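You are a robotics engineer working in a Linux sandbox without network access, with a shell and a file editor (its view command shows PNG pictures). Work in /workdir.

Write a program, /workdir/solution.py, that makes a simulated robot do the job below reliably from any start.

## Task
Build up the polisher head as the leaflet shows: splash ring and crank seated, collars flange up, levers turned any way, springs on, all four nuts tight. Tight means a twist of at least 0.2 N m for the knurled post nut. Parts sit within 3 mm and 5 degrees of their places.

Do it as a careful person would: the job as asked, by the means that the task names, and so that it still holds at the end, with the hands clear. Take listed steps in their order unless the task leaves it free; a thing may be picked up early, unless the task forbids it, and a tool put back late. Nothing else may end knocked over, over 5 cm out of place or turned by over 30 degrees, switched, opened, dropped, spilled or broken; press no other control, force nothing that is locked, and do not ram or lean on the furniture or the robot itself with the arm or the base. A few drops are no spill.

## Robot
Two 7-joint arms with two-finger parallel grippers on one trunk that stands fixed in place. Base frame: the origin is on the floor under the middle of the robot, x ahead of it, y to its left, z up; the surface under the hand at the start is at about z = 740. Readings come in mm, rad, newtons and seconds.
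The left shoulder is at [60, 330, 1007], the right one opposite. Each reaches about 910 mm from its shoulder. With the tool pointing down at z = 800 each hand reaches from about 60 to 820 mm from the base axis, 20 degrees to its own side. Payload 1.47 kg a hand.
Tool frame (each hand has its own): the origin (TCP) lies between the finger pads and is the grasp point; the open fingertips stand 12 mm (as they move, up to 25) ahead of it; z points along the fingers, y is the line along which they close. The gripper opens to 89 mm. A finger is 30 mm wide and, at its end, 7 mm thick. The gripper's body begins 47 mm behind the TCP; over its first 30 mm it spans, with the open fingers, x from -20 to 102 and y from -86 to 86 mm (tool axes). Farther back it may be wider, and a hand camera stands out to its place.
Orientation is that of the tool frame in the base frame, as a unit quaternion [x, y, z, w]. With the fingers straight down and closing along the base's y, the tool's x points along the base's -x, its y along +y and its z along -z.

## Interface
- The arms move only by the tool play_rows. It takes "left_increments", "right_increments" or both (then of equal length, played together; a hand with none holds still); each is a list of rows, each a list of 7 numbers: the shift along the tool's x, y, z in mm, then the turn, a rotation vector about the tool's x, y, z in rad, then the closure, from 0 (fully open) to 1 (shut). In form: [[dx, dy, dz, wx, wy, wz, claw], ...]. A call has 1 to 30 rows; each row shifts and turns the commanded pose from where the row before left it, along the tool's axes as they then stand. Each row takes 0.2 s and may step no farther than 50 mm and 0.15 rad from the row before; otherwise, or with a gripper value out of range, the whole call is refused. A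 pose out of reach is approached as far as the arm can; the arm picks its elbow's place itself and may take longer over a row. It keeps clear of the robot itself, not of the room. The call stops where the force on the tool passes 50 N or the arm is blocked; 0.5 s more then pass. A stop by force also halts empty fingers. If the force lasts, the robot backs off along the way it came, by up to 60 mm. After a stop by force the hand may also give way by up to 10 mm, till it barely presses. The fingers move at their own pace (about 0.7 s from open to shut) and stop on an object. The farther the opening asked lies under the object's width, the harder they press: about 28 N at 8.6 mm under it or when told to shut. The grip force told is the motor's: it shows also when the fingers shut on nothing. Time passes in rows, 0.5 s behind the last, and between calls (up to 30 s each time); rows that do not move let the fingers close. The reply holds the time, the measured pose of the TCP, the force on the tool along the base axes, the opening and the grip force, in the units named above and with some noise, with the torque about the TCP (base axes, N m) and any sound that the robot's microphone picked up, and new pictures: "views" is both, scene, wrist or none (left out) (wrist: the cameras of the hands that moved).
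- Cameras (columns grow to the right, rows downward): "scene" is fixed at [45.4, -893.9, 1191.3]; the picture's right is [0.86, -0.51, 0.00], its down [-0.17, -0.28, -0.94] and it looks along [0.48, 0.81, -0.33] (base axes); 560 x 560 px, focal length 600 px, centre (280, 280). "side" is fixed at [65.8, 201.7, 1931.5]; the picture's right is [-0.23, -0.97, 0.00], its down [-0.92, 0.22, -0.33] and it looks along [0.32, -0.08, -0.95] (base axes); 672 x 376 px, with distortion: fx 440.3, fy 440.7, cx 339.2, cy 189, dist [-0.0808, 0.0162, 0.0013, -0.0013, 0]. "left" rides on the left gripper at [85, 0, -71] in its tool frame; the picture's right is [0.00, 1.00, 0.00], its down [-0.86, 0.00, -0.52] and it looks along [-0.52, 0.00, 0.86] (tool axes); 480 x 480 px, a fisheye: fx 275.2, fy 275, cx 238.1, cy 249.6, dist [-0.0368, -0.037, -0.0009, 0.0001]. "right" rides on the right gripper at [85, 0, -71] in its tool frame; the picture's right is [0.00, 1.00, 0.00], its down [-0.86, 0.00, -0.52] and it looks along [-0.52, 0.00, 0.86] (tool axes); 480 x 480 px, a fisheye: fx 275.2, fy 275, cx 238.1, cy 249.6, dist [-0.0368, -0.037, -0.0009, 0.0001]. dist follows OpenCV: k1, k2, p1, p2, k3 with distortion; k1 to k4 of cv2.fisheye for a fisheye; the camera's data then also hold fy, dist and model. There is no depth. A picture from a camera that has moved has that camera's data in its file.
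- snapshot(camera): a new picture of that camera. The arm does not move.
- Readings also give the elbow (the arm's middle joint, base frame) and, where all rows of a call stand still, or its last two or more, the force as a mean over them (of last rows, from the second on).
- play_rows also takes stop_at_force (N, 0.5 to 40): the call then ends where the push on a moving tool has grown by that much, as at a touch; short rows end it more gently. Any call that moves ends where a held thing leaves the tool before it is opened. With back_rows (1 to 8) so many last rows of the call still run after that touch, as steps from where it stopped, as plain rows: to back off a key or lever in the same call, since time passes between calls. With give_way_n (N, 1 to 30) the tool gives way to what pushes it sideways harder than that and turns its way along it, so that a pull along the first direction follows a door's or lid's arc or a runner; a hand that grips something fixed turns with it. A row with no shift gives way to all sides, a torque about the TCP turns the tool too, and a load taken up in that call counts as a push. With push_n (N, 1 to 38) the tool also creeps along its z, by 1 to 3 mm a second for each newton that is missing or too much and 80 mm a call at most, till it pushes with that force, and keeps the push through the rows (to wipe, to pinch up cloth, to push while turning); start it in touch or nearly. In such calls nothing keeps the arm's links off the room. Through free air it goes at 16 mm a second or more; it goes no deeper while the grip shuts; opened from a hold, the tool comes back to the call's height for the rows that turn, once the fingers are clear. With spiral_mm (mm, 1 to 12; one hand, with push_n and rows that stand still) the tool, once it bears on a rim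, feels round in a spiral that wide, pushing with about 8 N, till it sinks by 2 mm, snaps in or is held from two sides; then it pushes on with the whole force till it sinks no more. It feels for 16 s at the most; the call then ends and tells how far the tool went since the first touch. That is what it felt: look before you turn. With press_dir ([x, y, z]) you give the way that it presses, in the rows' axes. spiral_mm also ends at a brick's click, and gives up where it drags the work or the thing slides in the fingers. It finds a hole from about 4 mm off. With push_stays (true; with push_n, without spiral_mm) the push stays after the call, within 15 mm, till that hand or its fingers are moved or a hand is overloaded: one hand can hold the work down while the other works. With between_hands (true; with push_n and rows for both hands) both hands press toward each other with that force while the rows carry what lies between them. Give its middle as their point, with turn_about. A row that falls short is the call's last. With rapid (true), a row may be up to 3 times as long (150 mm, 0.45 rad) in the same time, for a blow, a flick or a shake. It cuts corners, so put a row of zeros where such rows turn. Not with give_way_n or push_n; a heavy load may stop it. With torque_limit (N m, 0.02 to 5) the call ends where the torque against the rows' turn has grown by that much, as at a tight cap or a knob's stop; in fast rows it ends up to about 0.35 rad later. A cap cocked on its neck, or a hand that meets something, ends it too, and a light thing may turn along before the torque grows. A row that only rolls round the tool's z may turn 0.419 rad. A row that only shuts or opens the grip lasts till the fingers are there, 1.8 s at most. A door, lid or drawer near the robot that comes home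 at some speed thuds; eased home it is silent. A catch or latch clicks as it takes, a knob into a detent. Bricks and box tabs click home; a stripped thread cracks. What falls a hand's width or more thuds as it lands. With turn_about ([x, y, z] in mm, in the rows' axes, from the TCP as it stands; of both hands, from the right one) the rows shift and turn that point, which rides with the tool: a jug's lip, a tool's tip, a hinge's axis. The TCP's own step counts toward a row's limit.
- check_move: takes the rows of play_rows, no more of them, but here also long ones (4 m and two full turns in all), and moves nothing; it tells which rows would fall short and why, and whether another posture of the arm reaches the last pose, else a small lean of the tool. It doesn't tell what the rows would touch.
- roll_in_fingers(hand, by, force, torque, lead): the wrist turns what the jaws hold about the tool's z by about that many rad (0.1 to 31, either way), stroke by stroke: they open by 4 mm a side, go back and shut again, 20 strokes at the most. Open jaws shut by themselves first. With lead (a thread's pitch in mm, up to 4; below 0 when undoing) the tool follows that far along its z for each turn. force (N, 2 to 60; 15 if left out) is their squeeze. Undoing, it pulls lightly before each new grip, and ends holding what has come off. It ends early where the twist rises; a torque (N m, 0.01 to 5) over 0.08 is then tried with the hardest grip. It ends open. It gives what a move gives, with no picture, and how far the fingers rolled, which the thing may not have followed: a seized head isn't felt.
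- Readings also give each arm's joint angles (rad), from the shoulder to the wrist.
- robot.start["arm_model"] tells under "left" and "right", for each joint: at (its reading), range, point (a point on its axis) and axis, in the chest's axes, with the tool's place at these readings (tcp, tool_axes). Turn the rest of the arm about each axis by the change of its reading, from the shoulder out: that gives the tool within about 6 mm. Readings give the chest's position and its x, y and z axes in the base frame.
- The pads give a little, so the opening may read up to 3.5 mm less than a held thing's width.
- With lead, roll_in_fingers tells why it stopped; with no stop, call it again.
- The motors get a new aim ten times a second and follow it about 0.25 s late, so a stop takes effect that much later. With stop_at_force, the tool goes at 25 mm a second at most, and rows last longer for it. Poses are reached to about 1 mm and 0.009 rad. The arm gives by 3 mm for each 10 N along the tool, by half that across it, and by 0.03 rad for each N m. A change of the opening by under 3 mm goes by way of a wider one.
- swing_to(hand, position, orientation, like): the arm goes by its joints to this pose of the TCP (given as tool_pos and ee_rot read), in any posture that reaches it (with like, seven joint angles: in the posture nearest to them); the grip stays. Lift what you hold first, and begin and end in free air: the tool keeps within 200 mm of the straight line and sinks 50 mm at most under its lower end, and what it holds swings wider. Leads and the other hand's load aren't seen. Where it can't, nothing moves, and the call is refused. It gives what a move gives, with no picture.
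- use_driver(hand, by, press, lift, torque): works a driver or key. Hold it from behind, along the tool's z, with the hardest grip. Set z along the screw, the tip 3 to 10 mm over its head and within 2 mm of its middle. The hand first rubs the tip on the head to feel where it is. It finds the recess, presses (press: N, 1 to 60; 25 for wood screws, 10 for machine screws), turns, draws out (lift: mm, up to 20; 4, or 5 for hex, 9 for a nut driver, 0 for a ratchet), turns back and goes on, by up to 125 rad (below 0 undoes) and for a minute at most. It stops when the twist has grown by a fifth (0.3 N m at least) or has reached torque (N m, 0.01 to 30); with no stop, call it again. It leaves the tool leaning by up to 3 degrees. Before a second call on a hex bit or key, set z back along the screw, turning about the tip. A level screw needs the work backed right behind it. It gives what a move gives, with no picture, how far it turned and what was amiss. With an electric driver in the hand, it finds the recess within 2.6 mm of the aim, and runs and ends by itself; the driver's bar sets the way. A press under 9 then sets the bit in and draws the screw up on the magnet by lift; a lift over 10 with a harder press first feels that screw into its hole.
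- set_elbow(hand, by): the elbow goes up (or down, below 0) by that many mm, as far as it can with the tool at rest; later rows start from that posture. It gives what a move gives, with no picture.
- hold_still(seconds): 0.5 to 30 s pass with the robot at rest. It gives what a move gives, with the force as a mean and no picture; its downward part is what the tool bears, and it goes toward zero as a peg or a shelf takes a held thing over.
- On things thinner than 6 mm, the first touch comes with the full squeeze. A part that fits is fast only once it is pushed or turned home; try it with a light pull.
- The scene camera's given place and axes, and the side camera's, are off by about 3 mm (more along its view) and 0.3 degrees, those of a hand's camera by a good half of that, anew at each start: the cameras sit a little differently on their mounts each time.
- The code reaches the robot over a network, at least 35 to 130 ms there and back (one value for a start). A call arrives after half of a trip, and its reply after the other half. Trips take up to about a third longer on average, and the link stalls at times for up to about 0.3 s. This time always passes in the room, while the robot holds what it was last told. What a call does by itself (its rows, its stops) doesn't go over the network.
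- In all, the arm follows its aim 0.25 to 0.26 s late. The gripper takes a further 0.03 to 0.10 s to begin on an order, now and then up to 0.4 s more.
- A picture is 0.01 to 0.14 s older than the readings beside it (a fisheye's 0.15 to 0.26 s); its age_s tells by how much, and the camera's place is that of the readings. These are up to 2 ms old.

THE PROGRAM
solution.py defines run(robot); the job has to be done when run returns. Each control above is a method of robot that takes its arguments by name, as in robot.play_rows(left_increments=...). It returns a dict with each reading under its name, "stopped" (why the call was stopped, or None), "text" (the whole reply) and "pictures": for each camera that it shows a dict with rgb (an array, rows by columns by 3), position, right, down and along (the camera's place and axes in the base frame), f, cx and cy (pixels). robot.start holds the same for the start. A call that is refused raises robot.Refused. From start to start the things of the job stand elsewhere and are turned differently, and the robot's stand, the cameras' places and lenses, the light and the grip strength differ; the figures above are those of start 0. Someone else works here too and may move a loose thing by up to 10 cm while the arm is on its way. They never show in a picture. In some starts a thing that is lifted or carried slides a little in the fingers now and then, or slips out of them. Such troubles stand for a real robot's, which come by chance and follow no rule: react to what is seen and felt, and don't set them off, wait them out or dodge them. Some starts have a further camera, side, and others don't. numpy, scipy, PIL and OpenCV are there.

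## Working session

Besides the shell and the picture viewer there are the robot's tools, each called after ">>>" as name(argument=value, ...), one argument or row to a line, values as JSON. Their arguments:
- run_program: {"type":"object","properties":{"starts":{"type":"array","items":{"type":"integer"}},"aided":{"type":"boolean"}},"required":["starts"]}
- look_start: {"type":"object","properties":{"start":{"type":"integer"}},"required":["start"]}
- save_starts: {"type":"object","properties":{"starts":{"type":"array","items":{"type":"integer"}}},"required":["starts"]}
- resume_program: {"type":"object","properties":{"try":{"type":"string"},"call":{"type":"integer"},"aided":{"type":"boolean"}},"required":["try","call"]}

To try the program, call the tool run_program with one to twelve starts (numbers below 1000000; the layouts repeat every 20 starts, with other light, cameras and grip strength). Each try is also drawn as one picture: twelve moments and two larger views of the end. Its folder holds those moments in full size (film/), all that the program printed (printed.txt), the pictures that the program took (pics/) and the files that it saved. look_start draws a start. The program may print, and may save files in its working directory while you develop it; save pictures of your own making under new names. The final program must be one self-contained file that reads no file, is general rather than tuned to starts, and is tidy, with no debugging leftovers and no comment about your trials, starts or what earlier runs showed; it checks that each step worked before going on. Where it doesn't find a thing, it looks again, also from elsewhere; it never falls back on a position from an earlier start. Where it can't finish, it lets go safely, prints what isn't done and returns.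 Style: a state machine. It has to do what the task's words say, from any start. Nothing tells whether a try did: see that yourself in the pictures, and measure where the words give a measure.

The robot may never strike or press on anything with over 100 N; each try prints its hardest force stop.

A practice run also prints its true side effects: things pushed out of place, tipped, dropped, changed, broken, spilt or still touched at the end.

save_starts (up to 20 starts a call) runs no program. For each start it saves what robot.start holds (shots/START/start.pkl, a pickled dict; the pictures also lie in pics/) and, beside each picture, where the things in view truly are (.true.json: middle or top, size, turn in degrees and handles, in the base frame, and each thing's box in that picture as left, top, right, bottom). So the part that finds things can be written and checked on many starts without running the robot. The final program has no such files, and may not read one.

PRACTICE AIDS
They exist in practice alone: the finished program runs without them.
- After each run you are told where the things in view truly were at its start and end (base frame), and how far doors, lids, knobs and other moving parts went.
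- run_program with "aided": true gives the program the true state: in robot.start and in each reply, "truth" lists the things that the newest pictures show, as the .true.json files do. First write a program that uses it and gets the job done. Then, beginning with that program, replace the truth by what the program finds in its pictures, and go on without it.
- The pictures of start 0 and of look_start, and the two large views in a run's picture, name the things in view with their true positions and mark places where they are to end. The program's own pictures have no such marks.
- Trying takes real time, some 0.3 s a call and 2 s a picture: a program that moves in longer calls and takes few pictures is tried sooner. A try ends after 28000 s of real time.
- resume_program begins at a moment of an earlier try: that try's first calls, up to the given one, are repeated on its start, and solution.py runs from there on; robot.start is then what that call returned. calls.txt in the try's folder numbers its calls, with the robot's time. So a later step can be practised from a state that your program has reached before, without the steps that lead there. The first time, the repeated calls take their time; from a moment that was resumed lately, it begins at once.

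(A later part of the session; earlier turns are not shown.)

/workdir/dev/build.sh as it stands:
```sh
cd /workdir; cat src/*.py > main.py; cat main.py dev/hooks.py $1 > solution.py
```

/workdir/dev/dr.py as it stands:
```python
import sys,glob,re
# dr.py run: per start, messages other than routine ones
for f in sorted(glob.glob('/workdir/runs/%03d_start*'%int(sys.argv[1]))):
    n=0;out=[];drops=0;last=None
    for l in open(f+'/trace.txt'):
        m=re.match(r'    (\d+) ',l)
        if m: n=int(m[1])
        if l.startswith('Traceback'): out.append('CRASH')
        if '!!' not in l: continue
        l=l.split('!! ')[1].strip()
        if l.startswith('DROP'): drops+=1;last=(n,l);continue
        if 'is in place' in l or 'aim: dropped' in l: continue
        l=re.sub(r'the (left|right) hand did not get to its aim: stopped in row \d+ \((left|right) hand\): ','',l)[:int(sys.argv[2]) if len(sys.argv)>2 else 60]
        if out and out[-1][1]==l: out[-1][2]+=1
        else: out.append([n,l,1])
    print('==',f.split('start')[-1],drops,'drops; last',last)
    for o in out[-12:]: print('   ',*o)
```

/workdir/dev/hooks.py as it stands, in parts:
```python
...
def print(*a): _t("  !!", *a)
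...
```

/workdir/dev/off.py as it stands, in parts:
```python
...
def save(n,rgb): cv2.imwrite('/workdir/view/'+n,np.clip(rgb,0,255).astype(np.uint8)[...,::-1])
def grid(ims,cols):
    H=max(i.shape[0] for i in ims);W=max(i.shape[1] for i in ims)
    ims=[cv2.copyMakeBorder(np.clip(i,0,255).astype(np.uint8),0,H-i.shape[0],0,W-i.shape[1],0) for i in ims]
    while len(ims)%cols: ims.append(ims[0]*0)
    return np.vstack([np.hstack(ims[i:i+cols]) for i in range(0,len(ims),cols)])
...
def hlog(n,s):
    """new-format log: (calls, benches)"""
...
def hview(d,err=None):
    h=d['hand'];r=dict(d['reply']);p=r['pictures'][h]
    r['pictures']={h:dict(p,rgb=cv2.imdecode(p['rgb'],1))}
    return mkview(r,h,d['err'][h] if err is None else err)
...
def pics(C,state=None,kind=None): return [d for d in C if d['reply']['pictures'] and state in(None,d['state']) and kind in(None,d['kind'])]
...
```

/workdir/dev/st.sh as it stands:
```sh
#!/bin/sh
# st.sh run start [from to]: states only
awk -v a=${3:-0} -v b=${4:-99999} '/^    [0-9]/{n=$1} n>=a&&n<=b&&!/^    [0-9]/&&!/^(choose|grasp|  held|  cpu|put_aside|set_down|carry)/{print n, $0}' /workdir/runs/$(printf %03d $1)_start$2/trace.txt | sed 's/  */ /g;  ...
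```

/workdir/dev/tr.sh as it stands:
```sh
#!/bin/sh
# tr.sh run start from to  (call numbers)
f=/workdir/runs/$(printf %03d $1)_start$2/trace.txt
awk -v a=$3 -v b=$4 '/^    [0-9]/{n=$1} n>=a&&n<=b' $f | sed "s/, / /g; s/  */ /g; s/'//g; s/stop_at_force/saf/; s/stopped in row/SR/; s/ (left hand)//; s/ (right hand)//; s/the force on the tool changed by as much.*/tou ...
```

```bash
cd /workdir; python3 dev/dr.py 30 110; for s in 163 165; do echo == $s; grep -n "50 N\|passed\|overload" runs/030_start$s/trace.txt | cut -c1-250; done
```

```text
== 160 1 drops; last (22, 'DROP 33.65839596123325 [469.4 102.3 901.6]')
    82 PIN 12.1 1
    83 grasp: the crank slipped 1
    106 not done: 4 x collar to put on, 4 x lever to put on, 4 x spring to put on, 4 x nut to put on 1
== 161 2 drops; last (60, 'DROP 177.1760661676023 [538.5 185.5 865.6]')
    113 PIN 12.0 1
    114 grasp: the crank slipped 1
    141 not done: 4 x collar to put on, 4 x lever to put on, 4 x spring to put on, 4 x nut to put on 1
== 162 1 drops; last (23, 'DROP 26.899687530365156 [472.   70.5 901.8]')
    77 PIN 12.2 1
    78 grasp: the crank slipped 1
    100 not done: 4 x collar to put on, 4 x lever to put on, 4 x spring to put on, 4 x nut to put on 1
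== 163 2 drops; last (42, 'DROP 154.794166366594 [495.  123.1 917.9]')
    51 a splash ring is not where it was 1
    76 PIN 11.9 1
    77 grasp: the crank slipped 1
    99 not done: 4 x collar to put on, 4 x lever to put on, 4 x spring to put on, 4 x nut to put on 1
== 164 2 drops; last (41, 'DROP 164.33809531139684 [605.3 121.8 901.2]')
    72 PIN 11.7 1
    73 grasp: the crank slipped 1
    97 not done: 4 x collar to put on, 4 x lever to put on, 4 x spring to put on, 4 x nut to put on 1
== 165 2 drops; last (41, 'DROP 85.48126558352088 [467.7  32.1 900.2]')
    95 PIN 11.8 1
    96 grasp: the crank slipped 1
    121 not done: 4 x collar to put on, 4 x lever to put on, 4 x spring to put on, 4 x nut to put on 1
== 166 2 drops; last (45, 'DROP 138.52387385113045 [470.4 343.3 900. ]')
    14 a splash ring is not where it was 1
    75 PIN 12.0 1
    76 grasp: the crank slipped 1
    101 not done: 4 x collar to put on, 4 x lever to put on, 4 x spring to put on, 4 x nut to put on 1
== 167 1 drops; last (23, 'DROP 26.856941903208643 [421.4 -30.  901.5]')
    77 PIN 11.9 1
    78 grasp: the crank slipped 1
    101 not done: 4 x collar to put on, 4 x lever to put on, 4 x spring to put on, 4 x nut to put on 1
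== 169 1 drops; last (24, 'DROP 13.57219566903989 [472.  -29.8 901.5]')
    80 PIN 11.9 1
    81 grasp: the crank slipped 1
    104 not done: 4 x collar to put on, 4 x lever to put on, 4 x spring to put on, 4 x nut to put on 1
== 171 2 drops; last (42, 'DROP 158.28639805862522 [481.7 219.9 911.8]')
    71 PIN 12.0 1
    72 grasp: the crank slipped 1
    84 a crank is not where it was 1
    100 not done: 4 x collar to put on, 4 x lever to put on, 4 x spring to put on, 4 x nut to put on 1
== 163
111:    76 148s l n1  [395.7, 273.9, 780.6] F [-2.1, 1.5, 2.3] Tz 0.03 g 11.9 j1 -0.1 j7 0.2  stopped in row 1 (left hand): the force on the tool passed its limit at 50 N (the readings are from after the stop); the commanded pose is now the mea
== 165
127:    95 234s l n1  [325.0, 469.6, 780.1] F [0.8, -1.1, 1.5] Tz 0.0 g 11.8 j1 0.4 j7 0.9  stopped in row 1 (left hand): the force on the tool passed its limit at 50 N (the readings are from after the stop); the commanded pose is now the mea
```

```bash
cd /workdir; cp -r src dev/src_030; sh dev/build.sh dev/x6.py; python3 -c "import solution" ; rm -f trace.txt log.pkl; df -h /workdir | tail -1; du -sh runs
```

```text
/dev/vda        252G  7.6G   74G  10% /
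6.1G	runs
```

>>> run_program(
  starts=[180,182,183,188,190,192,193,194,195,198],
)

```text
start 180: the program ran to its end; ended at 835 s after 337 calls; force stops 0; side effects: head collar was dropped, not set down; head lever was dropped, not set down; head ring was dropped, not set down; picture: runs/031_start180/film.png
truly, at the start (base frame, mm): splash ring middle [459.0, 384.0, 748.0], turned 77.0 degrees; orbit crank middle [526.0, 575.0, 753.0], turned 32.0 degrees; post collar middle [287.0, 389.0, 755.0], turned -12.0 degrees; loose clamp lever middle [699.0, -215.0, 751.0], turned 150.0 degrees; pressure spring middle [324.0, 149.0, 749.0], turned 165.0 degrees; post collar middle [305.0, 206.0, 755.0], turned -178.0 degrees; loose clamp lever middle [304.0, -58.0, 751.0], turned -82.0 degrees; pressure spring middle [287.0, 58.0, 749.0], turned -119.0 degrees; post collar middle [299.0, 453.0, 755.0], turned 6.0 degrees; loose clamp lever middle [394.0, -275.0, 751.0], turned -95.0 degrees; pressure spring middle [623.0, -148.0, 749.0], turned 5.0 degrees; post collar middle [297.0, 295.0, 755.0], turned -155.0 degrees; loose clamp lever middle [584.0, -432.0, 751.0], turned -35.0 degrees; pressure spring middle [446.0, -139.0, 749.0], turned 173.0 degrees; knurled post nut middle [366.0, -127.0, 748.0], turned 147.0 degrees; knurled post nut middle [484.0, -344.0, 748.0], turned -100.0 degrees
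truly, at the end (base frame, mm): splash ring middle [472.0, 71.0, 794.0], turned 41.0 degrees; orbit crank middle [472.0, 70.0, 805.0], turned -90.0 degrees; post collar middle [566.0, -24.0, 801.0], turned -55.0 degrees; loose clamp lever middle [392.0, 156.0, 828.0], turned -42.0 degrees; pressure spring middle [324.0, 149.0, 749.0], turned 165.0 degrees; post collar middle [378.0, 164.0, 801.0], turned 174.0 degrees; loose clamp lever middle [178.0, 4.0, 60.0], turned 91.0 degrees; pressure spring middle [287.0, 58.0, 749.0], turned -119.0 degrees; post collar middle [378.0, -24.0, 801.0], turned -42.0 degrees; loose clamp lever middle [552.0, -15.0, 828.0], turned 136.0 degrees; pressure spring middle [623.0, -148.0, 749.0], turned 5.0 degrees; post collar middle [566.0, 164.0, 801.0], turned -170.0 degrees; loose clamp lever middle [385.0, -9.0, 828.0], turned 52.0 degrees; pressure spring middle [446.0, -139.0, 749.0], turned 173.0 degrees; knurled post nut middle [366.0, -127.0, 748.0], turned 147.0 degrees; knurled post nut middle [484.0, -344.0, 748.0], turned -100.0 degrees

start 182: the program ran to its end; ended at 987 s after 386 calls; force stops 0; side effects: none; picture: runs/031_start182/film.png
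truly, at the start (base frame, mm): splash ring middle [534.0, 346.0, 748.0], turned 5.0 degrees; orbit crank middle [356.0, 363.0, 753.0], turned 39.0 degrees; post collar middle [357.0, 230.0, 755.0], turned 59.0 degrees; loose clamp lever middle [649.0, -41.0, 751.0], turned -91.0 degrees; pressure spring middle [572.0, -92.0, 749.0], turned 111.0 degrees; post collar middle [295.0, 137.0, 755.0], turned 176.0 degrees; loose clamp lever middle [544.0, -182.0, 764.0], turned -2.0 degrees; pressure spring middle [286.0, -66.0, 749.0], turned -16.0 degrees; post collar middle [429.0, 541.0, 755.0], turned -75.0 degrees; loose clamp lever middle [673.0, -273.0, 751.0], turned 160.0 degrees; pressure spring middle [445.0, -81.0, 749.0], turned -78.0 degrees; post collar middle [506.0, 575.0, 755.0], turned 88.0 degrees; loose clamp lever middle [743.0, -369.0, 751.0], turned -91.0 degrees; pressure spring middle [357.0, -89.0, 749.0], turned -62.0 degrees; knurled post nut middle [388.0, -434.0, 748.0], turned 115.0 degrees; knurled post nut middle [459.0, -307.0, 748.0], turned -95.0 degrees
truly, at the end (base frame, mm): splash ring middle [471.0, 70.0, 794.0], turned -26.0 degrees; orbit crank middle [472.0, 70.0, 805.0], turned -93.0 degrees; post collar middle [566.0, -25.0, 801.0], turned 45.0 degrees; loose clamp lever middle [649.0, -41.0, 751.0], turned -91.0 degrees; pressure spring middle [572.0, -92.0, 749.0], turned 111.0 degrees; post collar middle [378.0, 164.0, 801.0], turned -177.0 degrees; loose clamp lever middle [544.0, -182.0, 764.0], turned -2.0 degrees; pressure spring middle [286.0, -66.0, 749.0], turned -16.0 degrees; post collar middle [566.0, 164.0, 801.0], turned -112.0 degrees; loose clamp lever middle [673.0, -273.0, 751.0], turned 160.0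 degrees; pressure spring middle [445.0, -81.0, 749.0], turned -78.0 degrees; post collar middle [584.0, 117.0, 799.0], turned 110.0 degrees; loose clamp lever middle [743.0, -369.0, 751.0], turned -91.0 degrees; pressure spring middle [357.0, -89.0, 749.0], turned -62.0 degrees; knurled post nut middle [388.0, -434.0, 748.0], turned 115.0 degrees; knurled post nut middle [459.0, -307.0, 748.0], turned -95.0 degrees

start 183: the program ran to its end; ended at 1021 s after 422 calls; force stops 0; side effects: head collar was dropped, not set down; head collar was dropped, not set down; head lever was dropped, not set down; head ring was dropped, not set down; picture: runs/031_start183/film.png
truly, at the start (base frame, mm): splash ring middle [543.0, 270.0, 748.0], turned -171.0 degrees; orbit crank middle [391.0, 274.0, 753.0], turned -88.0 degrees; post collar middle [291.0, 380.0, 755.0], turned 169.0 degrees; loose clamp lever middle [375.0, -185.0, 751.0], turned 177.0 degrees; pressure spring middle [395.0, -379.0, 749.0], turned 98.0 degrees; post collar middle [313.0, 214.0, 755.0], turned -160.0 degrees; loose clamp lever middle [317.0, -413.0, 751.0], turned -30.0 degrees; pressure spring middle [653.0, -150.0, 749.0], turned -95.0 degrees; post collar middle [576.0, 484.0, 755.0], turned -29.0 degrees; loose clamp lever middle [515.0, -319.0, 763.0], turned 4.0 degrees; pressure spring middle [749.0, -391.0, 749.0], turned 20.0 degrees; post collar middle [492.0, 499.0, 755.0], turned 6.0 degrees; loose clamp lever middle [389.0, -566.0, 751.0], turned -90.0 degrees; pressure spring middle [480.0, -479.0, 749.0], turned 21.0 degrees; knurled post nut middle [575.0, -204.0, 748.0], turned 138.0 degrees; knurled post nut middle [621.0, -272.0, 748.0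], turned -165.0 degrees
truly, at the end (base frame, mm): splash ring middle [472.0, -31.0, 794.0], turned 142.0 degrees; orbit crank middle [472.0, -31.0, 805.0], turned -88.0 degrees; post collar middle [566.0, -124.0, 801.0], turned 110.0 degrees; loose clamp lever middle [384.0, -109.0, 828.0], turned 57.0 degrees; pressure spring middle [395.0, -379.0, 749.0], turned 98.0 degrees; post collar middle [378.0, -125.0, 801.0], turned 179.0 degrees; loose clamp lever middle [174.0, -102.0, 60.0], turned -132.0 degrees; pressure spring middle [653.0, -150.0, 749.0], turned -95.0 degrees; post collar middle [378.0, 63.0, 801.0], turned -75.0 degrees; loose clamp lever middle [552.0, -115.0, 828.0], turned 135.0 degrees; pressure spring middle [749.0, -391.0, 749.0], turned 20.0 degrees; post collar middle [565.0, 64.0, 801.0], turned -38.0 degrees; loose clamp lever middle [561.0, 48.0, 828.0], turned -120.0 degrees; pressure spring middle [480.0, -479.0, 749.0], turned 21.0 degrees; knurled post nut middle [575.0, -204.0, 748.0], turned 138.0 degrees; knurled post nut middle [621.0, -272.0, 748.0], turned -165.0 degrees

start 188: the program ran to its end; ended at 1454 s after 504 calls; force stops 0; side effects: none; picture: runs/031_start188/film.png
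truly, at the start (base frame, mm): splash ring middle [629.0, 299.0, 748.0], turned 108.0 degrees; orbit crank middle [429.0, 523.0, 753.0], turned -72.0 degrees; post collar middle [335.0, 307.0, 755.0], turned 89.0 degrees; loose clamp lever middle [621.0, -228.0, 751.0], turned -174.0 degrees; pressure spring middle [379.0, -147.0, 749.0], turned -2.0 degrees; post collar middle [356.0, 432.0, 755.0], turned -105.0 degrees; loose clamp lever middle [650.0, -393.0, 751.0], turned 105.0 degrees; pressure spring middle [293.0, -148.0, 749.0], turned 68.0 degrees; post collar middle [393.0, 264.0, 755.0], turned 7.0 degrees; loose clamp lever middle [624.0, -300.0, 751.0], turned 4.0 degrees; pressure spring middle [264.0, -81.0, 749.0], turned -64.0 degrees; post collar middle [466.0, 407.0, 755.0], turned -70.0 degrees; loose clamp lever middle [486.0, -160.0, 751.0], turned -98.0 degrees; pressure spring middle [465.0, -488.0, 749.0], turned 12.0 degrees; knurled post nut middle [318.0, -32.0, 748.0], turned 42.0 degrees; knurled post nut middle [449.0, -330.0, 748.0], turned -141.0 degrees
truly, at the end (base frame, mm): splash ring middle [472.0, 20.0, 794.0], turned 76.0 degrees; orbit crank middle [472.0, 20.0, 805.0], turned -93.0 degrees; post collar middle [566.0, -74.0, 801.0], turned 41.0 degrees; loose clamp lever middle [559.0, 99.0, 828.0], turned -129.0 degrees; pressure spring middle [388.0, -108.0, 749.0], turned -23.0 degrees; post collar middle [377.0, -74.0, 801.0], turned 173.0 degrees; loose clamp lever middle [383.0, -58.0, 828.0], turned 61.0 degrees; pressure spring middle [565.0, -74.0, 844.0], turned 66.0 degrees; post collar middle [378.0, 114.0, 801.0], turned -10.0 degrees; loose clamp lever middle [552.0, -66.0, 828.0], turned 136.0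 degrees; pressure spring middle [379.0, 114.0, 844.0], turned -51.0 degrees; post collar middle [566.0, 114.0, 801.0], turned -91.0 degrees; loose clamp lever middle [392.0, 105.0, 828.0], turned -45.0 degrees; pressure spring middle [566.0, 113.0, 844.0], turned 63.0 degrees; knurled post nut middle [318.0, -32.0, 748.0], turned 42.0 degrees; knurled post nut middle [449.0, -330.0, 748.0], turned -141.0 degrees

start 190: the program ran to its end; ended at 1539 s after 742 calls; force stops 0; side effects: head crank was dropped, not set down; head nut was dropped, not set down; head lever was dropped, not set down; head nut was dropped, not set down; head nut was dropped, not set down; head collar was dropped, not set down; picture: runs/031_start190/film.png
truly, at the start (base frame, mm): splash ring middle [496.0, 218.0, 748.0], turned -101.0 degrees; orbit crank middle [303.0, 302.0, 753.0], turned -98.0 degrees; post collar middle [262.0, 112.0, 755.0], turned -45.0 degrees; loose clamp lever middle [566.0, -456.0, 751.0], turned -27.0 degrees; pressure spring middle [587.0, -85.0, 749.0], turned -142.0 degrees; post collar middle [268.0, -32.0, 755.0], turned -114.0 degrees; loose clamp lever middle [410.0, -276.0, 754.0], turned -126.0 degrees; pressure spring middle [581.0, -300.0, 749.0], turned 115.0 degrees; post collar middle [251.0, 212.0, 755.0], turned 74.0 degrees; loose clamp lever middle [500.0, -190.0, 760.0], turned -173.0 degrees; pressure spring middle [513.0, -302.0, 749.0], turned 15.0 degrees; post collar middle [605.0, 420.0, 755.0], turned 129.0 degrees; loose clamp lever middle [258.0, -486.0, 751.0], turned -91.0 degrees; pressure spring middle [371.0, -477.0, 749.0], turned -101.0 degrees; knurled post nut middle [430.0, -383.0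, 748.0], turned -14.0 degrees; knurled post nut middle [309.0, -239.0, 748.0], turned 56.0 degrees
truly, at the end (base frame, mm): splash ring middle [423.0, -30.0, 794.0], turned -117.0 degrees; orbit crank middle [422.0, -30.0, 805.0], turned -91.0 degrees; post collar middle [516.0, 64.0, 801.0], turned -30.0 degrees; loose clamp lever middle [515.0, 47.0, 828.0], turned -105.0 degrees; pressure spring middle [328.0, 64.0, 844.0], turned -157.0 degrees; post collar middle [328.0, -124.0, 801.0], turned -116.0 degrees; loose clamp lever middle [342.0, 55.0, 828.0], turned -45.0 degrees; pressure spring middle [516.0, 63.0, 844.0], turned 148.0 degrees; post collar middle [516.0, -124.0, 801.0], turned 61.0 degrees; loose clamp lever middle [337.0, -110.0, 828.0], turned 44.0 degrees; pressure spring middle [328.0, -124.0, 844.0], turned 38.0 degrees; post collar middle [328.0, 64.0, 801.0], turned -94.0 degrees; loose clamp lever middle [501.0, -117.0, 828.0], turned 143.0 degrees; pressure spring middle [516.0, -124.0, 844.0], turned -39.0 degrees; knurled post nut middle [328.0, 64.0, 868.0], turned 55.0 degrees; knurled post nut middle [328.0, -124.0, 868.0], turned -71.0 degrees

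start 192: the program ran to its end; ended at 1372 s after 630 calls; force stops 0; side effects: none; picture: runs/031_start192/film.png
truly, at the start (base frame, mm): splash ring middle [508.0, 375.0, 748.0], turned 84.0 degrees; orbit crank middle [289.0, 321.0, 753.0], turned -61.0 degrees; post collar middle [247.0, 175.0, 755.0], turned -129.0 degrees; loose clamp lever middle [574.0, -81.0, 751.0], turned -99.0 degrees; pressure spring middle [257.0, -94.0, 749.0], turned 67.0 degrees; post collar middle [266.0, 43.0, 755.0], turned -129.0 degrees; loose clamp lever middle [484.0, -394.0, 751.0], turned -150.0 degrees; pressure spring middle [381.0, -185.0, 749.0], turned -7.0 degrees; post collar middle [336.0, 434.0, 755.0], turned 16.0 degrees; loose clamp lever middle [248.0, -369.0, 751.0], turned -97.0 degrees; pressure spring middle [602.0, -262.0, 749.0], turned 109.0 degrees; post collar middle [281.0, 509.0, 755.0], turned 19.0 degrees; loose clamp lever middle [427.0, -26.0, 754.0], turned -128.0 degrees; pressure spring middle [313.0, -206.0, 749.0], turned -101.0 degrees; knurled post nut middle [332.0, -46.0, 748.0], turned 99.0 degrees; knurled post nut middle [341.0, -122.0, 748.0], turned 161.0 degrees
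truly, at the end (base frame, mm): splash ring middle [422.0, 120.0, 794.0], turned 54.0 degrees; orbit crank middle [422.0, 120.0, 805.0], turned -92.0 degrees; post collar middle [516.0, 214.0, 801.0], turned -112.0 degrees; loose clamp lever middle [502.0, 35.0, 828.0], turned 134.0 degrees; pressure spring middle [516.0, 213.0, 844.0], turned 100.0 degrees; post collar middle [328.0, 26.0, 801.0], turned 38.0 degrees; loose clamp lever middle [342.0, 205.0, 828.0], turned -45.0 degrees; pressure spring middle [329.0, 214.0, 844.0], turned 48.0 degrees; post collar middle [516.0, 25.0, 801.0], turned -44.0 degrees; loose clamp lever middle [340.0, 37.0, 828.0], turned 28.0 degrees; pressure spring middle [515.0, 26.0, 844.0], turned 157.0 degrees; post collar middle [328.0, 214.0, 801.0], turned -42.0 degrees; loose clamp lever middle [507.0, 200.0, 828.0], turned -135.0 degrees; pressure spring middle [328.0, 26.0, 844.0], turned -71.0 degrees; knurled post nut middle [412.0, 62.0, 798.0], turned 134.0 degrees; knurled post nut middle [516.0, 26.0, 868.0], turned -8.0 degrees

start 193: the program ran to its end; ended at 1541 s after 741 calls; force stops 0; side effects: head nut was dropped, not set down; head crank was dropped, not set down; head collar was dropped, not set down; head nut was dropped, not set down; picture: runs/031_start193/film.png
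truly, at the start (base frame, mm): splash ring middle [503.0, 364.0, 748.0], turned -4.0 degrees; orbit crank middle [360.0, 564.0, 753.0], turned -118.0 degrees; post collar middle [256.0, 37.0, 755.0], turned -142.0 degrees; loose clamp lever middle [250.0, -127.0, 751.0], turned 71.0 degrees; pressure spring middle [648.0, -159.0, 749.0], turned -168.0 degrees; post collar middle [366.0, 384.0, 755.0], turned -45.0 degrees; loose clamp lever middle [283.0, -267.0, 751.0], turned -111.0 degrees; pressure spring middle [269.0, 109.0, 749.0], turned 16.0 degrees; post collar middle [303.0, 398.0, 755.0], turned 144.0 degrees; loose clamp lever middle [521.0, -127.0, 754.0], turned 76.0 degrees; pressure spring middle [409.0, -333.0, 749.0], turned -89.0 degrees; post collar middle [268.0, 213.0, 755.0], turned 44.0 degrees; loose clamp lever middle [465.0, -256.0, 763.0], turned 1.0 degrees; pressure spring middle [383.0, -33.0, 749.0], turned -59.0 degrees; knurled post nut middle [316.0, -88.0, 748.0], turned 55.0 degrees; knurled post nut middle [389.0, -157.0, 748.0], turned -3.0 degrees
truly, at the end (base frame, mm): splash ring middle [421.0, 121.0, 794.0], turned -31.0 degrees; orbit crank middle [422.0, 120.0, 805.0], turned -90.0 degrees; post collar middle [328.0, 26.0, 801.0], turned -127.0 degrees; loose clamp lever middle [501.0, 34.0, 828.0], turned 139.0 degrees; pressure spring middle [328.0, 214.0, 844.0], turned -127.0 degrees; post collar middle [516.0, 214.0, 801.0], turned -74.0 degrees; loose clamp lever middle [507.0, 200.0, 828.0], turned -135.0 degrees; pressure spring middle [328.0, 26.0, 844.0], turned -11.0 degrees; post collar middle [516.0, 26.0, 801.0], turned 101.0 degrees; loose clamp lever middle [342.0, 205.0, 828.0], turned -43.0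 degrees; pressure spring middle [516.0, 26.0, 844.0], turned -46.0 degrees; post collar middle [328.0, 214.0, 801.0], turned -8.0 degrees; loose clamp lever middle [338.0, 39.0, 828.0], turned 40.0 degrees; pressure spring middle [516.0, 213.0, 844.0], turned -28.0 degrees; knurled post nut middle [516.0, 214.0, 868.0], turned 57.0 degrees; knurled post nut middle [328.0, 214.0, 868.0], turned 29.0 degrees

start 194: the program ran to its end; ended at 1742 s after 833 calls; force stops 0; side effects: head collar was dropped, not set down; head nut was dropped, not set down; head nut was dropped, not set down; head lever was dropped, not set down; head nut was dropped, not set down; head lever was dropped, not set down; picture: runs/031_start194/film.png
truly, at the start (base frame, mm): splash ring middle [555.0, 313.0, 748.0], turned -96.0 degrees; orbit crank middle [669.0, 488.0, 753.0], turned -112.0 degrees; post collar middle [367.0, 229.0, 755.0], turned -13.0 degrees; loose clamp lever middle [656.0, -98.0, 751.0], turned -23.0 degrees; pressure spring middle [332.0, 32.0, 749.0], turned -68.0 degrees; post collar middle [393.0, 469.0, 755.0], turned 132.0 degrees; loose clamp lever middle [478.0, -116.0, 751.0], turned -173.0 degrees; pressure spring middle [367.0, -110.0, 749.0], turned 20.0 degrees; post collar middle [480.0, 496.0, 755.0], turned -145.0 degrees; loose clamp lever middle [699.0, -193.0, 751.0], turned 113.0 degrees; pressure spring middle [454.0, -345.0, 749.0], turned -115.0 degrees; post collar middle [552.0, 608.0, 755.0], turned -97.0 degrees; loose clamp lever middle [673.0, -355.0, 751.0], turned -149.0 degrees; pressure spring middle [416.0, -213.0, 749.0], turned -44.0 degrees; knurled post nut middle [347.0, -56.0, 748.0],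 turned -16.0 degrees; knurled post nut middle [351.0, 112.0, 748.0], turned 16.0 degrees
truly, at the end (base frame, mm): splash ring middle [522.0, 69.0, 794.0], turned -124.0 degrees; orbit crank middle [522.0, 70.0, 805.0], turned -90.0 degrees; post collar middle [616.0, -24.0, 801.0], turned -16.0 degrees; loose clamp lever middle [607.0, 150.0, 828.0], turned -136.0 degrees; pressure spring middle [428.0, -24.0, 844.0], turned -40.0 degrees; post collar middle [428.0, -24.0, 801.0], turned 55.0 degrees; loose clamp lever middle [441.0, 154.0, 828.0], turned -50.0 degrees; pressure spring middle [616.0, 163.0, 844.0], turned 65.0 degrees; post collar middle [616.0, 164.0, 801.0], turned 166.0 degrees; loose clamp lever middle [602.0, -15.0, 828.0], turned 136.0 degrees; pressure spring middle [615.0, -24.0, 844.0], turned -82.0 degrees; post collar middle [428.0, 164.0, 801.0], turned -97.0 degrees; loose clamp lever middle [437.0, -10.0, 828.0], turned 45.0 degrees; pressure spring middle [429.0, 164.0, 844.0], turned -13.0 degrees; knurled post nut middle [428.0, -24.0, 868.0], turned -133.0 degrees; knurled post nut middle [616.0, 164.0, 868.0], turned -4.0 degrees

start 195: the program ran to its end; ended at 1922 s after 879 calls; force stops 0; side effects: head lever was dropped, not set down; head collar was dropped, not set down; head collar was dropped, not set down; head lever was dropped, not set down; head collar was dropped, not set down; head nut was dropped, not set down; picture: runs/031_start195/film.png
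truly, at the start (base frame, mm): splash ring middle [453.0, 218.0, 748.0], turned -98.0 degrees; orbit crank middle [547.0, 488.0, 753.0], turned -26.0 degrees; post collar middle [496.0, 377.0, 755.0], turned 120.0 degrees; loose clamp lever middle [592.0, -282.0, 751.0], turned -139.0 degrees; pressure spring middle [530.0, -190.0, 749.0], turned 61.0 degrees; post collar middle [329.0, 362.0, 755.0], turned 118.0 degrees; loose clamp lever middle [488.0, -342.0, 763.0], turned -50.0 degrees; pressure spring middle [312.0, -299.0, 749.0], turned -56.0 degrees; post collar middle [291.0, 187.0, 755.0], turned 107.0 degrees; loose clamp lever middle [322.0, -456.0, 751.0], turned -81.0 degrees; pressure spring middle [257.0, -339.0, 749.0], turned 36.0 degrees; post collar middle [383.0, 419.0, 755.0], turned 91.0 degrees; loose clamp lever middle [483.0, -492.0, 754.0], turned -28.0 degrees; pressure spring middle [250.0, -432.0, 749.0], turned 83.0 degrees; knurled post nut middle [268.0, -218.0, 748.0], turned -14.0 degrees; knurled post nut middle [423.0, -432.0, 748.0], turned -94.0 degrees
truly, at the end (base frame, mm): splash ring middle [423.0, -30.0, 794.0], turned -67.0 degrees; orbit crank middle [422.0, -30.0, 805.0], turned -92.0 degrees; post collar middle [516.0, -125.0, 801.0], turned 75.0 degrees; loose clamp lever middle [502.0, -116.0, 828.0], turned 135.0 degrees; pressure spring middle [515.0, -124.0, 844.0], turned 81.0 degrees; post collar middle [328.0, 64.0, 801.0], turned 64.0 degrees; loose clamp lever middle [508.0, 49.0, 828.0], turned -133.0 degrees; pressure spring middle [328.0, -124.0, 844.0], turned 24.0 degrees; post collar middle [328.0, -124.0, 801.0], turned 75.0 degrees; loose clamp lever middle [337.0, -110.0, 828.0], turned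 45.0 degrees; pressure spring middle [329.0, 64.0, 844.0], turned 110.0 degrees; post collar middle [516.0, 63.0, 801.0], turned 39.0 degrees; loose clamp lever middle [342.0, 55.0, 828.0], turned -44.0 degrees; pressure spring middle [516.0, 63.0, 844.0], turned 156.0 degrees; knurled post nut middle [328.0, -124.0, 868.0], turned -37.0 degrees; knurled post nut middle [516.0, -124.0, 868.0], turned 143.0 degrees

start 198: the program ran to its end; ended at 1231 s after 578 calls; force stops 0; side effects: head lever was dropped, not set down; head nut was dropped, not set down; head collar was dropped, not set down; head ring was dropped, not set down; head collar was dropped, not set down; picture: runs/031_start198/film.png
truly, at the start (base frame, mm): splash ring middle [558.0, 311.0, 748.0], turned 0.0 degrees; orbit crank middle [618.0, 472.0, 753.0], turned -154.0 degrees; post collar middle [245.0, 454.0, 755.0], turned 44.0 degrees; loose clamp lever middle [247.0, 36.0, 751.0], turned 69.0 degrees; pressure spring middle [506.0, -467.0, 749.0], turned 32.0 degrees; post collar middle [252.0, 167.0, 755.0], turned 45.0 degrees; loose clamp lever middle [494.0, -232.0, 764.0], turned -2.0 degrees; pressure spring middle [280.0, -390.0, 749.0], turned 80.0 degrees; post collar middle [412.0, 284.0, 755.0], turned 172.0 degrees; loose clamp lever middle [493.0, -301.0, 764.0], turned 2.0 degrees; pressure spring middle [580.0, -413.0, 749.0], turned 101.0 degrees; post collar middle [337.0, 386.0, 755.0], turned -37.0 degrees; loose clamp lever middle [374.0, -256.0, 751.0], turned 99.0 degrees; pressure spring middle [571.0, -170.0, 749.0], turned -111.0 degrees; knurled post nut middle [361.0, -138.0, 748.0], turned 29.0 degrees; knurled post nut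 middle [243.0, -238.0, 748.0], turned -119.0 degrees
truly, at the end (base frame, mm): splash ring middle [421.0, 20.0, 794.0], turned -33.0 degrees; orbit crank middle [422.0, 20.0, 805.0], turned -90.0 degrees; post collar middle [328.0, 114.0, 801.0], turned -11.0 degrees; loose clamp lever middle [509.0, -59.0, 828.0], turned 102.0 degrees; pressure spring middle [328.0, 114.0, 844.0], turned 107.0 degrees; post collar middle [516.0, 114.0, 801.0], turned 69.0 degrees; loose clamp lever middle [336.0, -60.0, 828.0], turned 46.0 degrees; pressure spring middle [328.0, -74.0, 844.0], turned 140.0 degrees; post collar middle [328.0, -74.0, 801.0], turned 100.0 degrees; loose clamp lever middle [515.0, 97.0, 828.0], turned -105.0 degrees; pressure spring middle [516.0, -73.0, 845.0], turned 119.0 degrees; post collar middle [516.0, -74.0, 801.0], turned -94.0 degrees; loose clamp lever middle [342.0, 105.0, 828.0], turned -45.0 degrees; pressure spring middle [516.0, 114.0, 844.0], turned -87.0 degrees; knurled post nut middle [328.0, -74.0, 868.0], turned -22.0 degrees; knurled post nut middle [328.0, 114.0, 868.0], turned 147.0 degrees
```

```bash
cd /workdir; python3 dev/dr.py 31 80
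```

```text
== 180 4 drops; last (229, 'DROP lever [310.8 -52.3 915. ]')
    337 not done: 1 x lever to put on, 4 x spring to put on, 4 x nut to put on 1
== 182 8 drops; last (339, 'DROP collar [331.9 243.1 850. ]')
    165 seat: the crank does not go into its place 1
    170 set_down: the spot on the mat is not free 1
    289 a collar is not where it seemed to be 4
    386 not done: 1 x collar to put on, 4 x lever to put on, 4 x spring to put on, 4 x n 1
== 183 5 drops; last (211, 'DROP collar [445.5 195.  872. ]')
    270 carry: the held thing left the tool; the commanded pose is now the measured one 1
    356 grasp: the held thing left the tool; the commanded pose is now the measured one 1
    395 grasp: the fingers closed to 12.4 mm, not on a lever 1
    412 grasp: the fingers closed to 0.2 mm, not on a lever 1
    421 a lever is not where it seemed to be 1
    422 not done: 1 x lever to put on, 4 x spring to put on, 4 x nut to put on 1
== 188 8 drops; last (443, 'DROP spring [302.7 -16.6 915. ]')
    28 a crank is not where it was 1
    417 no way was found to pick up a spring 12
    504 not done: 1 x spring to put on, 4 x nut to put on 1
== 190 14 drops; last (667, 'DROP nut [ 397.5 -218.   915. ]')
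    83 a collar is not where it seemed to be 3
    448 no way was found to pick up a spring 2
    686 pull_nut: the nut is upside down 1
    742 the polisher head is built up 1
== 192 8 drops; last (437, 'DROP nut [349.6 100.9 915. ]')
    494 grasp: the fingers met something on the way to a nut 8
    630 not done: 2 x nut to put on 1
== 193 13 drops; last (660, 'DROP nut [355.7  71.7 915. ]')
    543 carry: the held thing left the tool; the commanded pose is now the measured one 1
    613 pull_nut: the nut is upside down 1
    741 not done: 1 x nut to put on 1
== 194 20 drops; last (805, 'DROP nut [ 402.  -138.9  915. ]')
    254 a lever is not where it seemed to be 1
    773 pull_nut: the nut is upside down 2
    833 the polisher head is built up 1
== 195 16 drops; last (771, 'DROP nut [340.1 -58.1 915. ]')
    16 a splash ring is not where it was 2
    402 grasp: the fingers met something on the way to a lever 1
    421 grasp: the held thing left the tool; the commanded pose is now the measured one 1
    485 carry: the held thing left the tool; the commanded pose is now the measured one 1
    819 pull_nut: the nut is upside down 1
    879 the polisher head is built up 1
== 198 10 drops; last (509, 'DROP nut [383.8   6.4 890. ]')
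    578 the polisher head is built up 1
```

```bash
cd /workdir; echo 183; sh dev/st.sh 31 183 265 430 110; echo 193; sh dev/st.sh 31 193 600 745 110 | tail -32; cat dev/vi.py
```

```text
183
265 plan right seat [565.5 63.3 835 ] tilt 0 open 37.0 square True
270 !! carry: the right hand did not get to its aim: stopped in row 8 (right hand): the held thing left the to
270 recover 608s lever [ 301.9 -409.3 759.9] tilt 13 yaw -30 f0.0
275 inspect 613s lever [ 385.1 -550.9 759.9] tilt 13 yaw -90 f0.0
279 approach 620s lever [ 385.5 -551 759.9] tilt 13 yaw -90 f0.0
281 plan right seat [565.5 63.3 835 ] tilt 0 open 37.0 square True
286 seat 635s lever [ 385.1 -550.7 759.9] tilt 13 yaw -90 f0.0
289 let_go 648s lever [ 385.1 -550.7 759.9] tilt 13 yaw -90 f0.0
291 !! the lever is in place
291 inspect 651s lever [ 390.5 -182 759.9] tilt 13 yaw 177 f0.0
293 approach 656s lever [ 390.3 -182.6 759.9] tilt 13 yaw 177 f0.0
296 plan left MAT [ 341.3 -206.7 759.9] tilt 13 open 37.0 square False
305 inspect 691s lever [ 340.9 -206.2 759.9] tilt 13 yaw 180 f0.5
308 approach 702s lever [ 341.7 -207.7 760.1] tilt 15 yaw 178 f0.5
310 plan right seat [ 378.5 -125.6 835 ] tilt 0 open 37.0 square True
315 seat 719s lever [ 340.8 -208.9 760.1] tilt 15 yaw 178 f0.5
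322 let_go 731s lever [ 340.8 -208.9 760.1] tilt 15 yaw 178 f0.5
324 !! the lever is in place
324 search 734s 
344 search_plate 802s 
350 approach 823s lever [ 378.8 -128.7 823.8] tilt 35 yaw -168 f0.0
352 plan right MAT [390.5 193.3 761.8] tilt 13 open 27.5 square False
356 !! grasp: the right hand did not get to its aim: stopped in row 4 (right hand): the held thing left the to
356 recover 848s lever [ 378.8 -128.7 823.8] tilt 35 yaw -168 f0.0
363 search 857s 
384 search_plate 923s 
390 approach 946s lever [ 366.5 -134.3 846.3] tilt 86 yaw 136 f0.0
392 plan right MAT [382.9 176 769.7] tilt 25 open 37.0 square False
395 !! grasp: the fingers closed to 12.4 mm, not on a lever
395 recover 967s lever [ 366.5 -134.3 846.3] tilt 86 yaw 136 f0.0
402 search_plate 976s lever [ 366.5 -134.3 846.3] tilt 86 yaw 136 f1.0
407 approach 991s lever [ 394.8 -153.5 843.5] tilt 106 yaw 159 f1.0
409 plan right MAT [ 312.3 -206.6 769.5] tilt 25 open 37.0 square False
412 !! grasp: the fingers closed to 0.2 mm, not on a lever
412 recover 1006s lever [ 394.8 -153.5 843.5] tilt 106 yaw 159 f1.0
419 inspect 1015s lever [ 394.8 -153.5 843.5] tilt 106 yaw 159 f2.0
421 !! a lever is not where it seemed to be
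421 search 1018s 
422 !! not done: 1 x lever to put on, 4 x spring to put on, 4 x nut to put on
422 real 1495 cpu 103 mem 223
193
600 approach 1194s nut [382.2 -53.6 756 ] tilt 0 yaw 0 f0.5
603 plan right seat [327.8 214.1 869 ] tilt 0 open 39.5 square True
608 seat 1212s nut [382.8 -56.1 756 ] tilt 0 yaw 0 f0.5
611 pull_nut 1220s nut [382.8 -56.1 756 ] tilt 0 yaw 0 f0.5
613 !! pull_nut: the nut is upside down
613 recover 1223s nut [382.8 -56.1 756 ] tilt 0 yaw 0 f0.5
621 inspect 1238s nut [388.7 -69.5 740 ] tilt 180 yaw -6 f1.0
625 approach 1251s nut [388.8 -70.2 740 ] tilt 180 yaw 180 f1.0
627 plan right MAT [395.8 -74.3 752.1] tilt 106 open 39.5 square False
636 inspect 1279s nut [397.4 -75 751.6] tilt 110 yaw -110 f1.5
639 approach 1288s nut [391.5 -74.1 753.5] tilt 90 yaw -19 f1.5
641 plan right MAT [391.4 -73.3 759.6] tilt 24 open 39.5 square False
650 inspect 1312s nut [390.9 -75.1 756 ] tilt 0 yaw 161 f2.0
652 approach 1316s nut [382.9 -70.7 756 ] tilt 0 yaw 0 f2.0
654 plan right seat [327.8 214.1 869 ] tilt 0 open 39.5 square True
660 !! DROP nut [355.7 71.7 915 ]
660 !! carry: the right hand did not get to its aim: dropped
660 recover 1327s nut [383.2 -70.9 756 ] tilt 0 yaw 0 f2.0
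665 inspect 1330s nut [391.4 -47.1 756 ] tilt 0 yaw 0 f0.0
667 approach 1333s nut [391.2 -47.2 756 ] tilt 0 yaw 0 f0.0
670 plan left seat [327.8 214.1 869 ] tilt 0 open 39.5 square True
675 seat 1354s nut [390.3 -45.5 756 ] tilt 0 yaw 0 f0.0
680 let_go 1367s nut [390.3 -45.5 762 ] tilt 0 yaw 0 f0.0
686 !! the nut is in place
686 search 1375s 
706 search_plate 1428s 
712 search 1449s 
734 search_plate 1514s 
740 search 1537s 
741 !! not done: 1 x nut to put on
741 real 2262 cpu 97 mem 216
from off import *
# vi.py run start n1 n2 ... : crops round the part at the pictures at/after these calls
n,s=int(sys.argv[1]),int(sys.argv[2]);C,B=hlog(n,s);P=pics(C);ims=[]
for k in map(int,sys.argv[3:]):
    d=next(d for d in P if d['n']>=k);v=hview(d);p=Part(KN[d['kind']],v.tool@Pose(*d['held']) if d['held'] else Pose(*d['part']))
    T=[t for t in d['reply'].get('truth',[]) if d['kind'] in t['name']];t=T and min(T,key=lambda t:np.linalg.norm(t['centre']-p.pose.p))
    print(d['n'],d['state'],p.pose.apply(CEN[d['kind']]),round(p.pose.tilt),t and (t['centre'],t['tilt'],t['size']))
    ims.append(crop(v,p,130,1.85,str(d['n'])))
save('a.png',grid(ims,4))
```

```bash
cd /workdir; sh dev/tr.sh 31 192 484 500 170; echo; sh dev/st.sh 31 192 500 630 110 | grep -E "approach|plan" | head -16; echo 182; sh dev/st.sh 31 182 335 390 110
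```

```text
 484 1027s l n6 [602.5 197.3 930.1] F [-0.3 0.5 -0.2] Tz 0.03 g 88.9 j1 0.4 j0.2 PIC 
 485 1029s l n6 [472.4 117.1 973.4] F [-0.7 0.2 0.3] Tz 0.01 g 88.9 j1 0.6 j0.5 PIC 
 486 1031s l n6 [608.9 60.2 929.7] F [-0.1 -0.3 1.0] Tz 0.01 g 88.9 j1 0.5 j0.5 PIC 
 487 1034s l n13 [425.2 168.3 978.5] F [-0.7 0.2 -0.8] Tz -0.01 g 88.9 j1 0.7 j2.0 PIC 
search_plate 1034s 
 488 1039s l n25 [421.9 119.6 949.5] F [-0.9 -0.7 0.3] Tz -0.02 g 88.9 j1 1.0 j-1.0 PIC 
 489 1043s l n14 [423.0 119.3 950.3] F [-0.2 0.1 0.2] Tz -0.02 g 88.9 j1 0.8 j0.6 PIC 
 490 1046s l n14 [422.3 119.5 950.1] F [-0.2 -0.1 0.0] Tz 0.02 g 88.9 j1 0.7 j2.1 PIC 
 cpu 3.7
approach 1046s nut [411.8 61.2 805.2] tilt 2 yaw -73 f0.0
 492 1052s l n8 [414.4 59.5 858.2] F [0.5 -0.1 0.5] Tz 0.03 g 39.2 j1 0.8 j1.7 PIC 
 plan left seat [517.5 212.6 869. ] tilt 0 open 39.5 square True
grasp 1052s nut [411.8 61.2 805.2] tilt 2 yaw -73 f0.0
 493 1053s l n2 [412.2 60.0 858.0] F [0.1 -0.9 -0.4] Tz 0.02 g 39.2 j1 0.8 j1.7 
 494 1056s l n9 {saf: 6.0} [413.1 58.8 827.0] F [-0.4 1.1 2.1] Tz -0.03 g 39.2 j1 0.8 j1.7 SR 9: touch
 !! grasp: the fingers met something on the way to a nut
recover 1056s nut [411.8 61.2 805.2] tilt 2 yaw -73 f0.0
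 495 1057s l n3 [412.6 58.9 827.1] F [1.0 -0.3 3.0] Tz 0.03 g 40.4 j1 0.8 j1.7 
 496 1058s l n1 [412.4 58.8 826.9] F [1.4 0.1 2.1] Tz 0.04 g 40.4 j1 0.8 j1.7 
 497 1059s l n5 [412.3 58.8 858.0] F [0.1 0.1 1.6] Tz 0.0 g 39.6 j1 0.8 j1.7 
 499 1063s l n15 {saf: 12.0} [412.5 60.2 929.7] F [-0.2 -1.3 -0.1] Tz 0.0 g 39.6 j1 0.8 j1.7 

504 approach 1076s nut [411.4 61.1 805.3] tilt 2 yaw -19 f1.0
507 plan left seat [517.5 212.6 869 ] tilt 0 open 39.5 square True
519 approach 1107s nut [411.4 61.4 805.4] tilt 2 yaw 100 f2.0
523 plan right seat [327.8 26.3 869 ] tilt 0 open 31.5 square True
537 approach 1156s nut [411.6 61.3 805.1] tilt 2 yaw -106 f3.0
539 plan left seat [517.5 212.6 869 ] tilt 0 open 34.5 square True
575 approach 1256s nut [411.5 61.3 805.4] tilt 2 yaw -51 f0.0
577 plan left seat [517.5 212.6 869 ] tilt 0 open 39.5 square True
589 approach 1285s nut [411.7 61.3 805.4] tilt 3 yaw 134 f1.0
592 plan left seat [517.5 212.6 869 ] tilt 0 open 39.5 square True
604 approach 1316s nut [411.5 61.2 805 ] tilt 3 yaw 153 f2.0
606 plan left seat [517.5 212.6 869 ] tilt 0 open 39.5 square True
618 approach 1346s nut [411.6 61 804.8] tilt 3 yaw -13 f3.0
620 plan left seat [517.5 212.6 869 ] tilt 0 open 39.5 square True
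182
339 !! DROP collar [331.9 243.1 850 ]
339 !! carry: the left hand did not get to its aim: dropped
339 recover 870s collar [338.5 207.2 756.2] tilt 84 yaw 76 f0.0
346 inspect 880s collar [319 311.3 756.2] tilt 84 yaw 106 f0.0
348 approach 883s collar [318 310.9 756.2] tilt 84 yaw 109 f0.0
350 plan left MAT [325.6 309.7 770 ] tilt 0 open 45.0 square False
359 inspect 907s collar [326 308.4 770 ] tilt 0 yaw 77 f0.5
361 approach 911s collar [326.8 307.1 770 ] tilt 0 yaw 0 f0.5
363 plan left seat [378.8 164.2 816 ] tilt 0 open 45.0 square True
368 seat 923s collar [326.8 307.1 770 ] tilt 0 yaw 0 f0.5
372 let_go 950s collar [326.8 307.1 770 ] tilt 0 yaw 0 f0.5
374 !! the collar is in place
374 search 953s 
376 inspect 959s collar [621.7 112.2 770 ] tilt 0 yaw 0 f0.0
378 !! a collar is not where it seemed to be
378 search 964s 
382 inspect 977s collar [622 125.3 770 ] tilt 0 yaw 0 f0.0
384 !! a collar is not where it seemed to be
384 search 981s 
386 !! not done: 1 x collar to put on, 4 x lever to put on, 4 x spring to put on, 4 x nut to put on
386 real 1427 cpu 84 mem 222
```

```bash
cd /workdir/dev; cat > t45.py <<'EOF'
from off import *
ims=[]
for s,n in ((192,478),(182,372),(193,733),(193,660)):
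    C,B=hlog(31,s)
    P=[c for c in pics(C) if c['n']>=n and (c['state']=='search_plate' or n==660)][:1]
    for c in P: print(s,c['n'],c['state']); ims.append(hview(c).rgb[0:400,20:460])
save('a.png',grid(ims,2))
EOF
python3 t45.py
```

```text
192 488 search_plate
193 738 search_plate
193 665 recover
```

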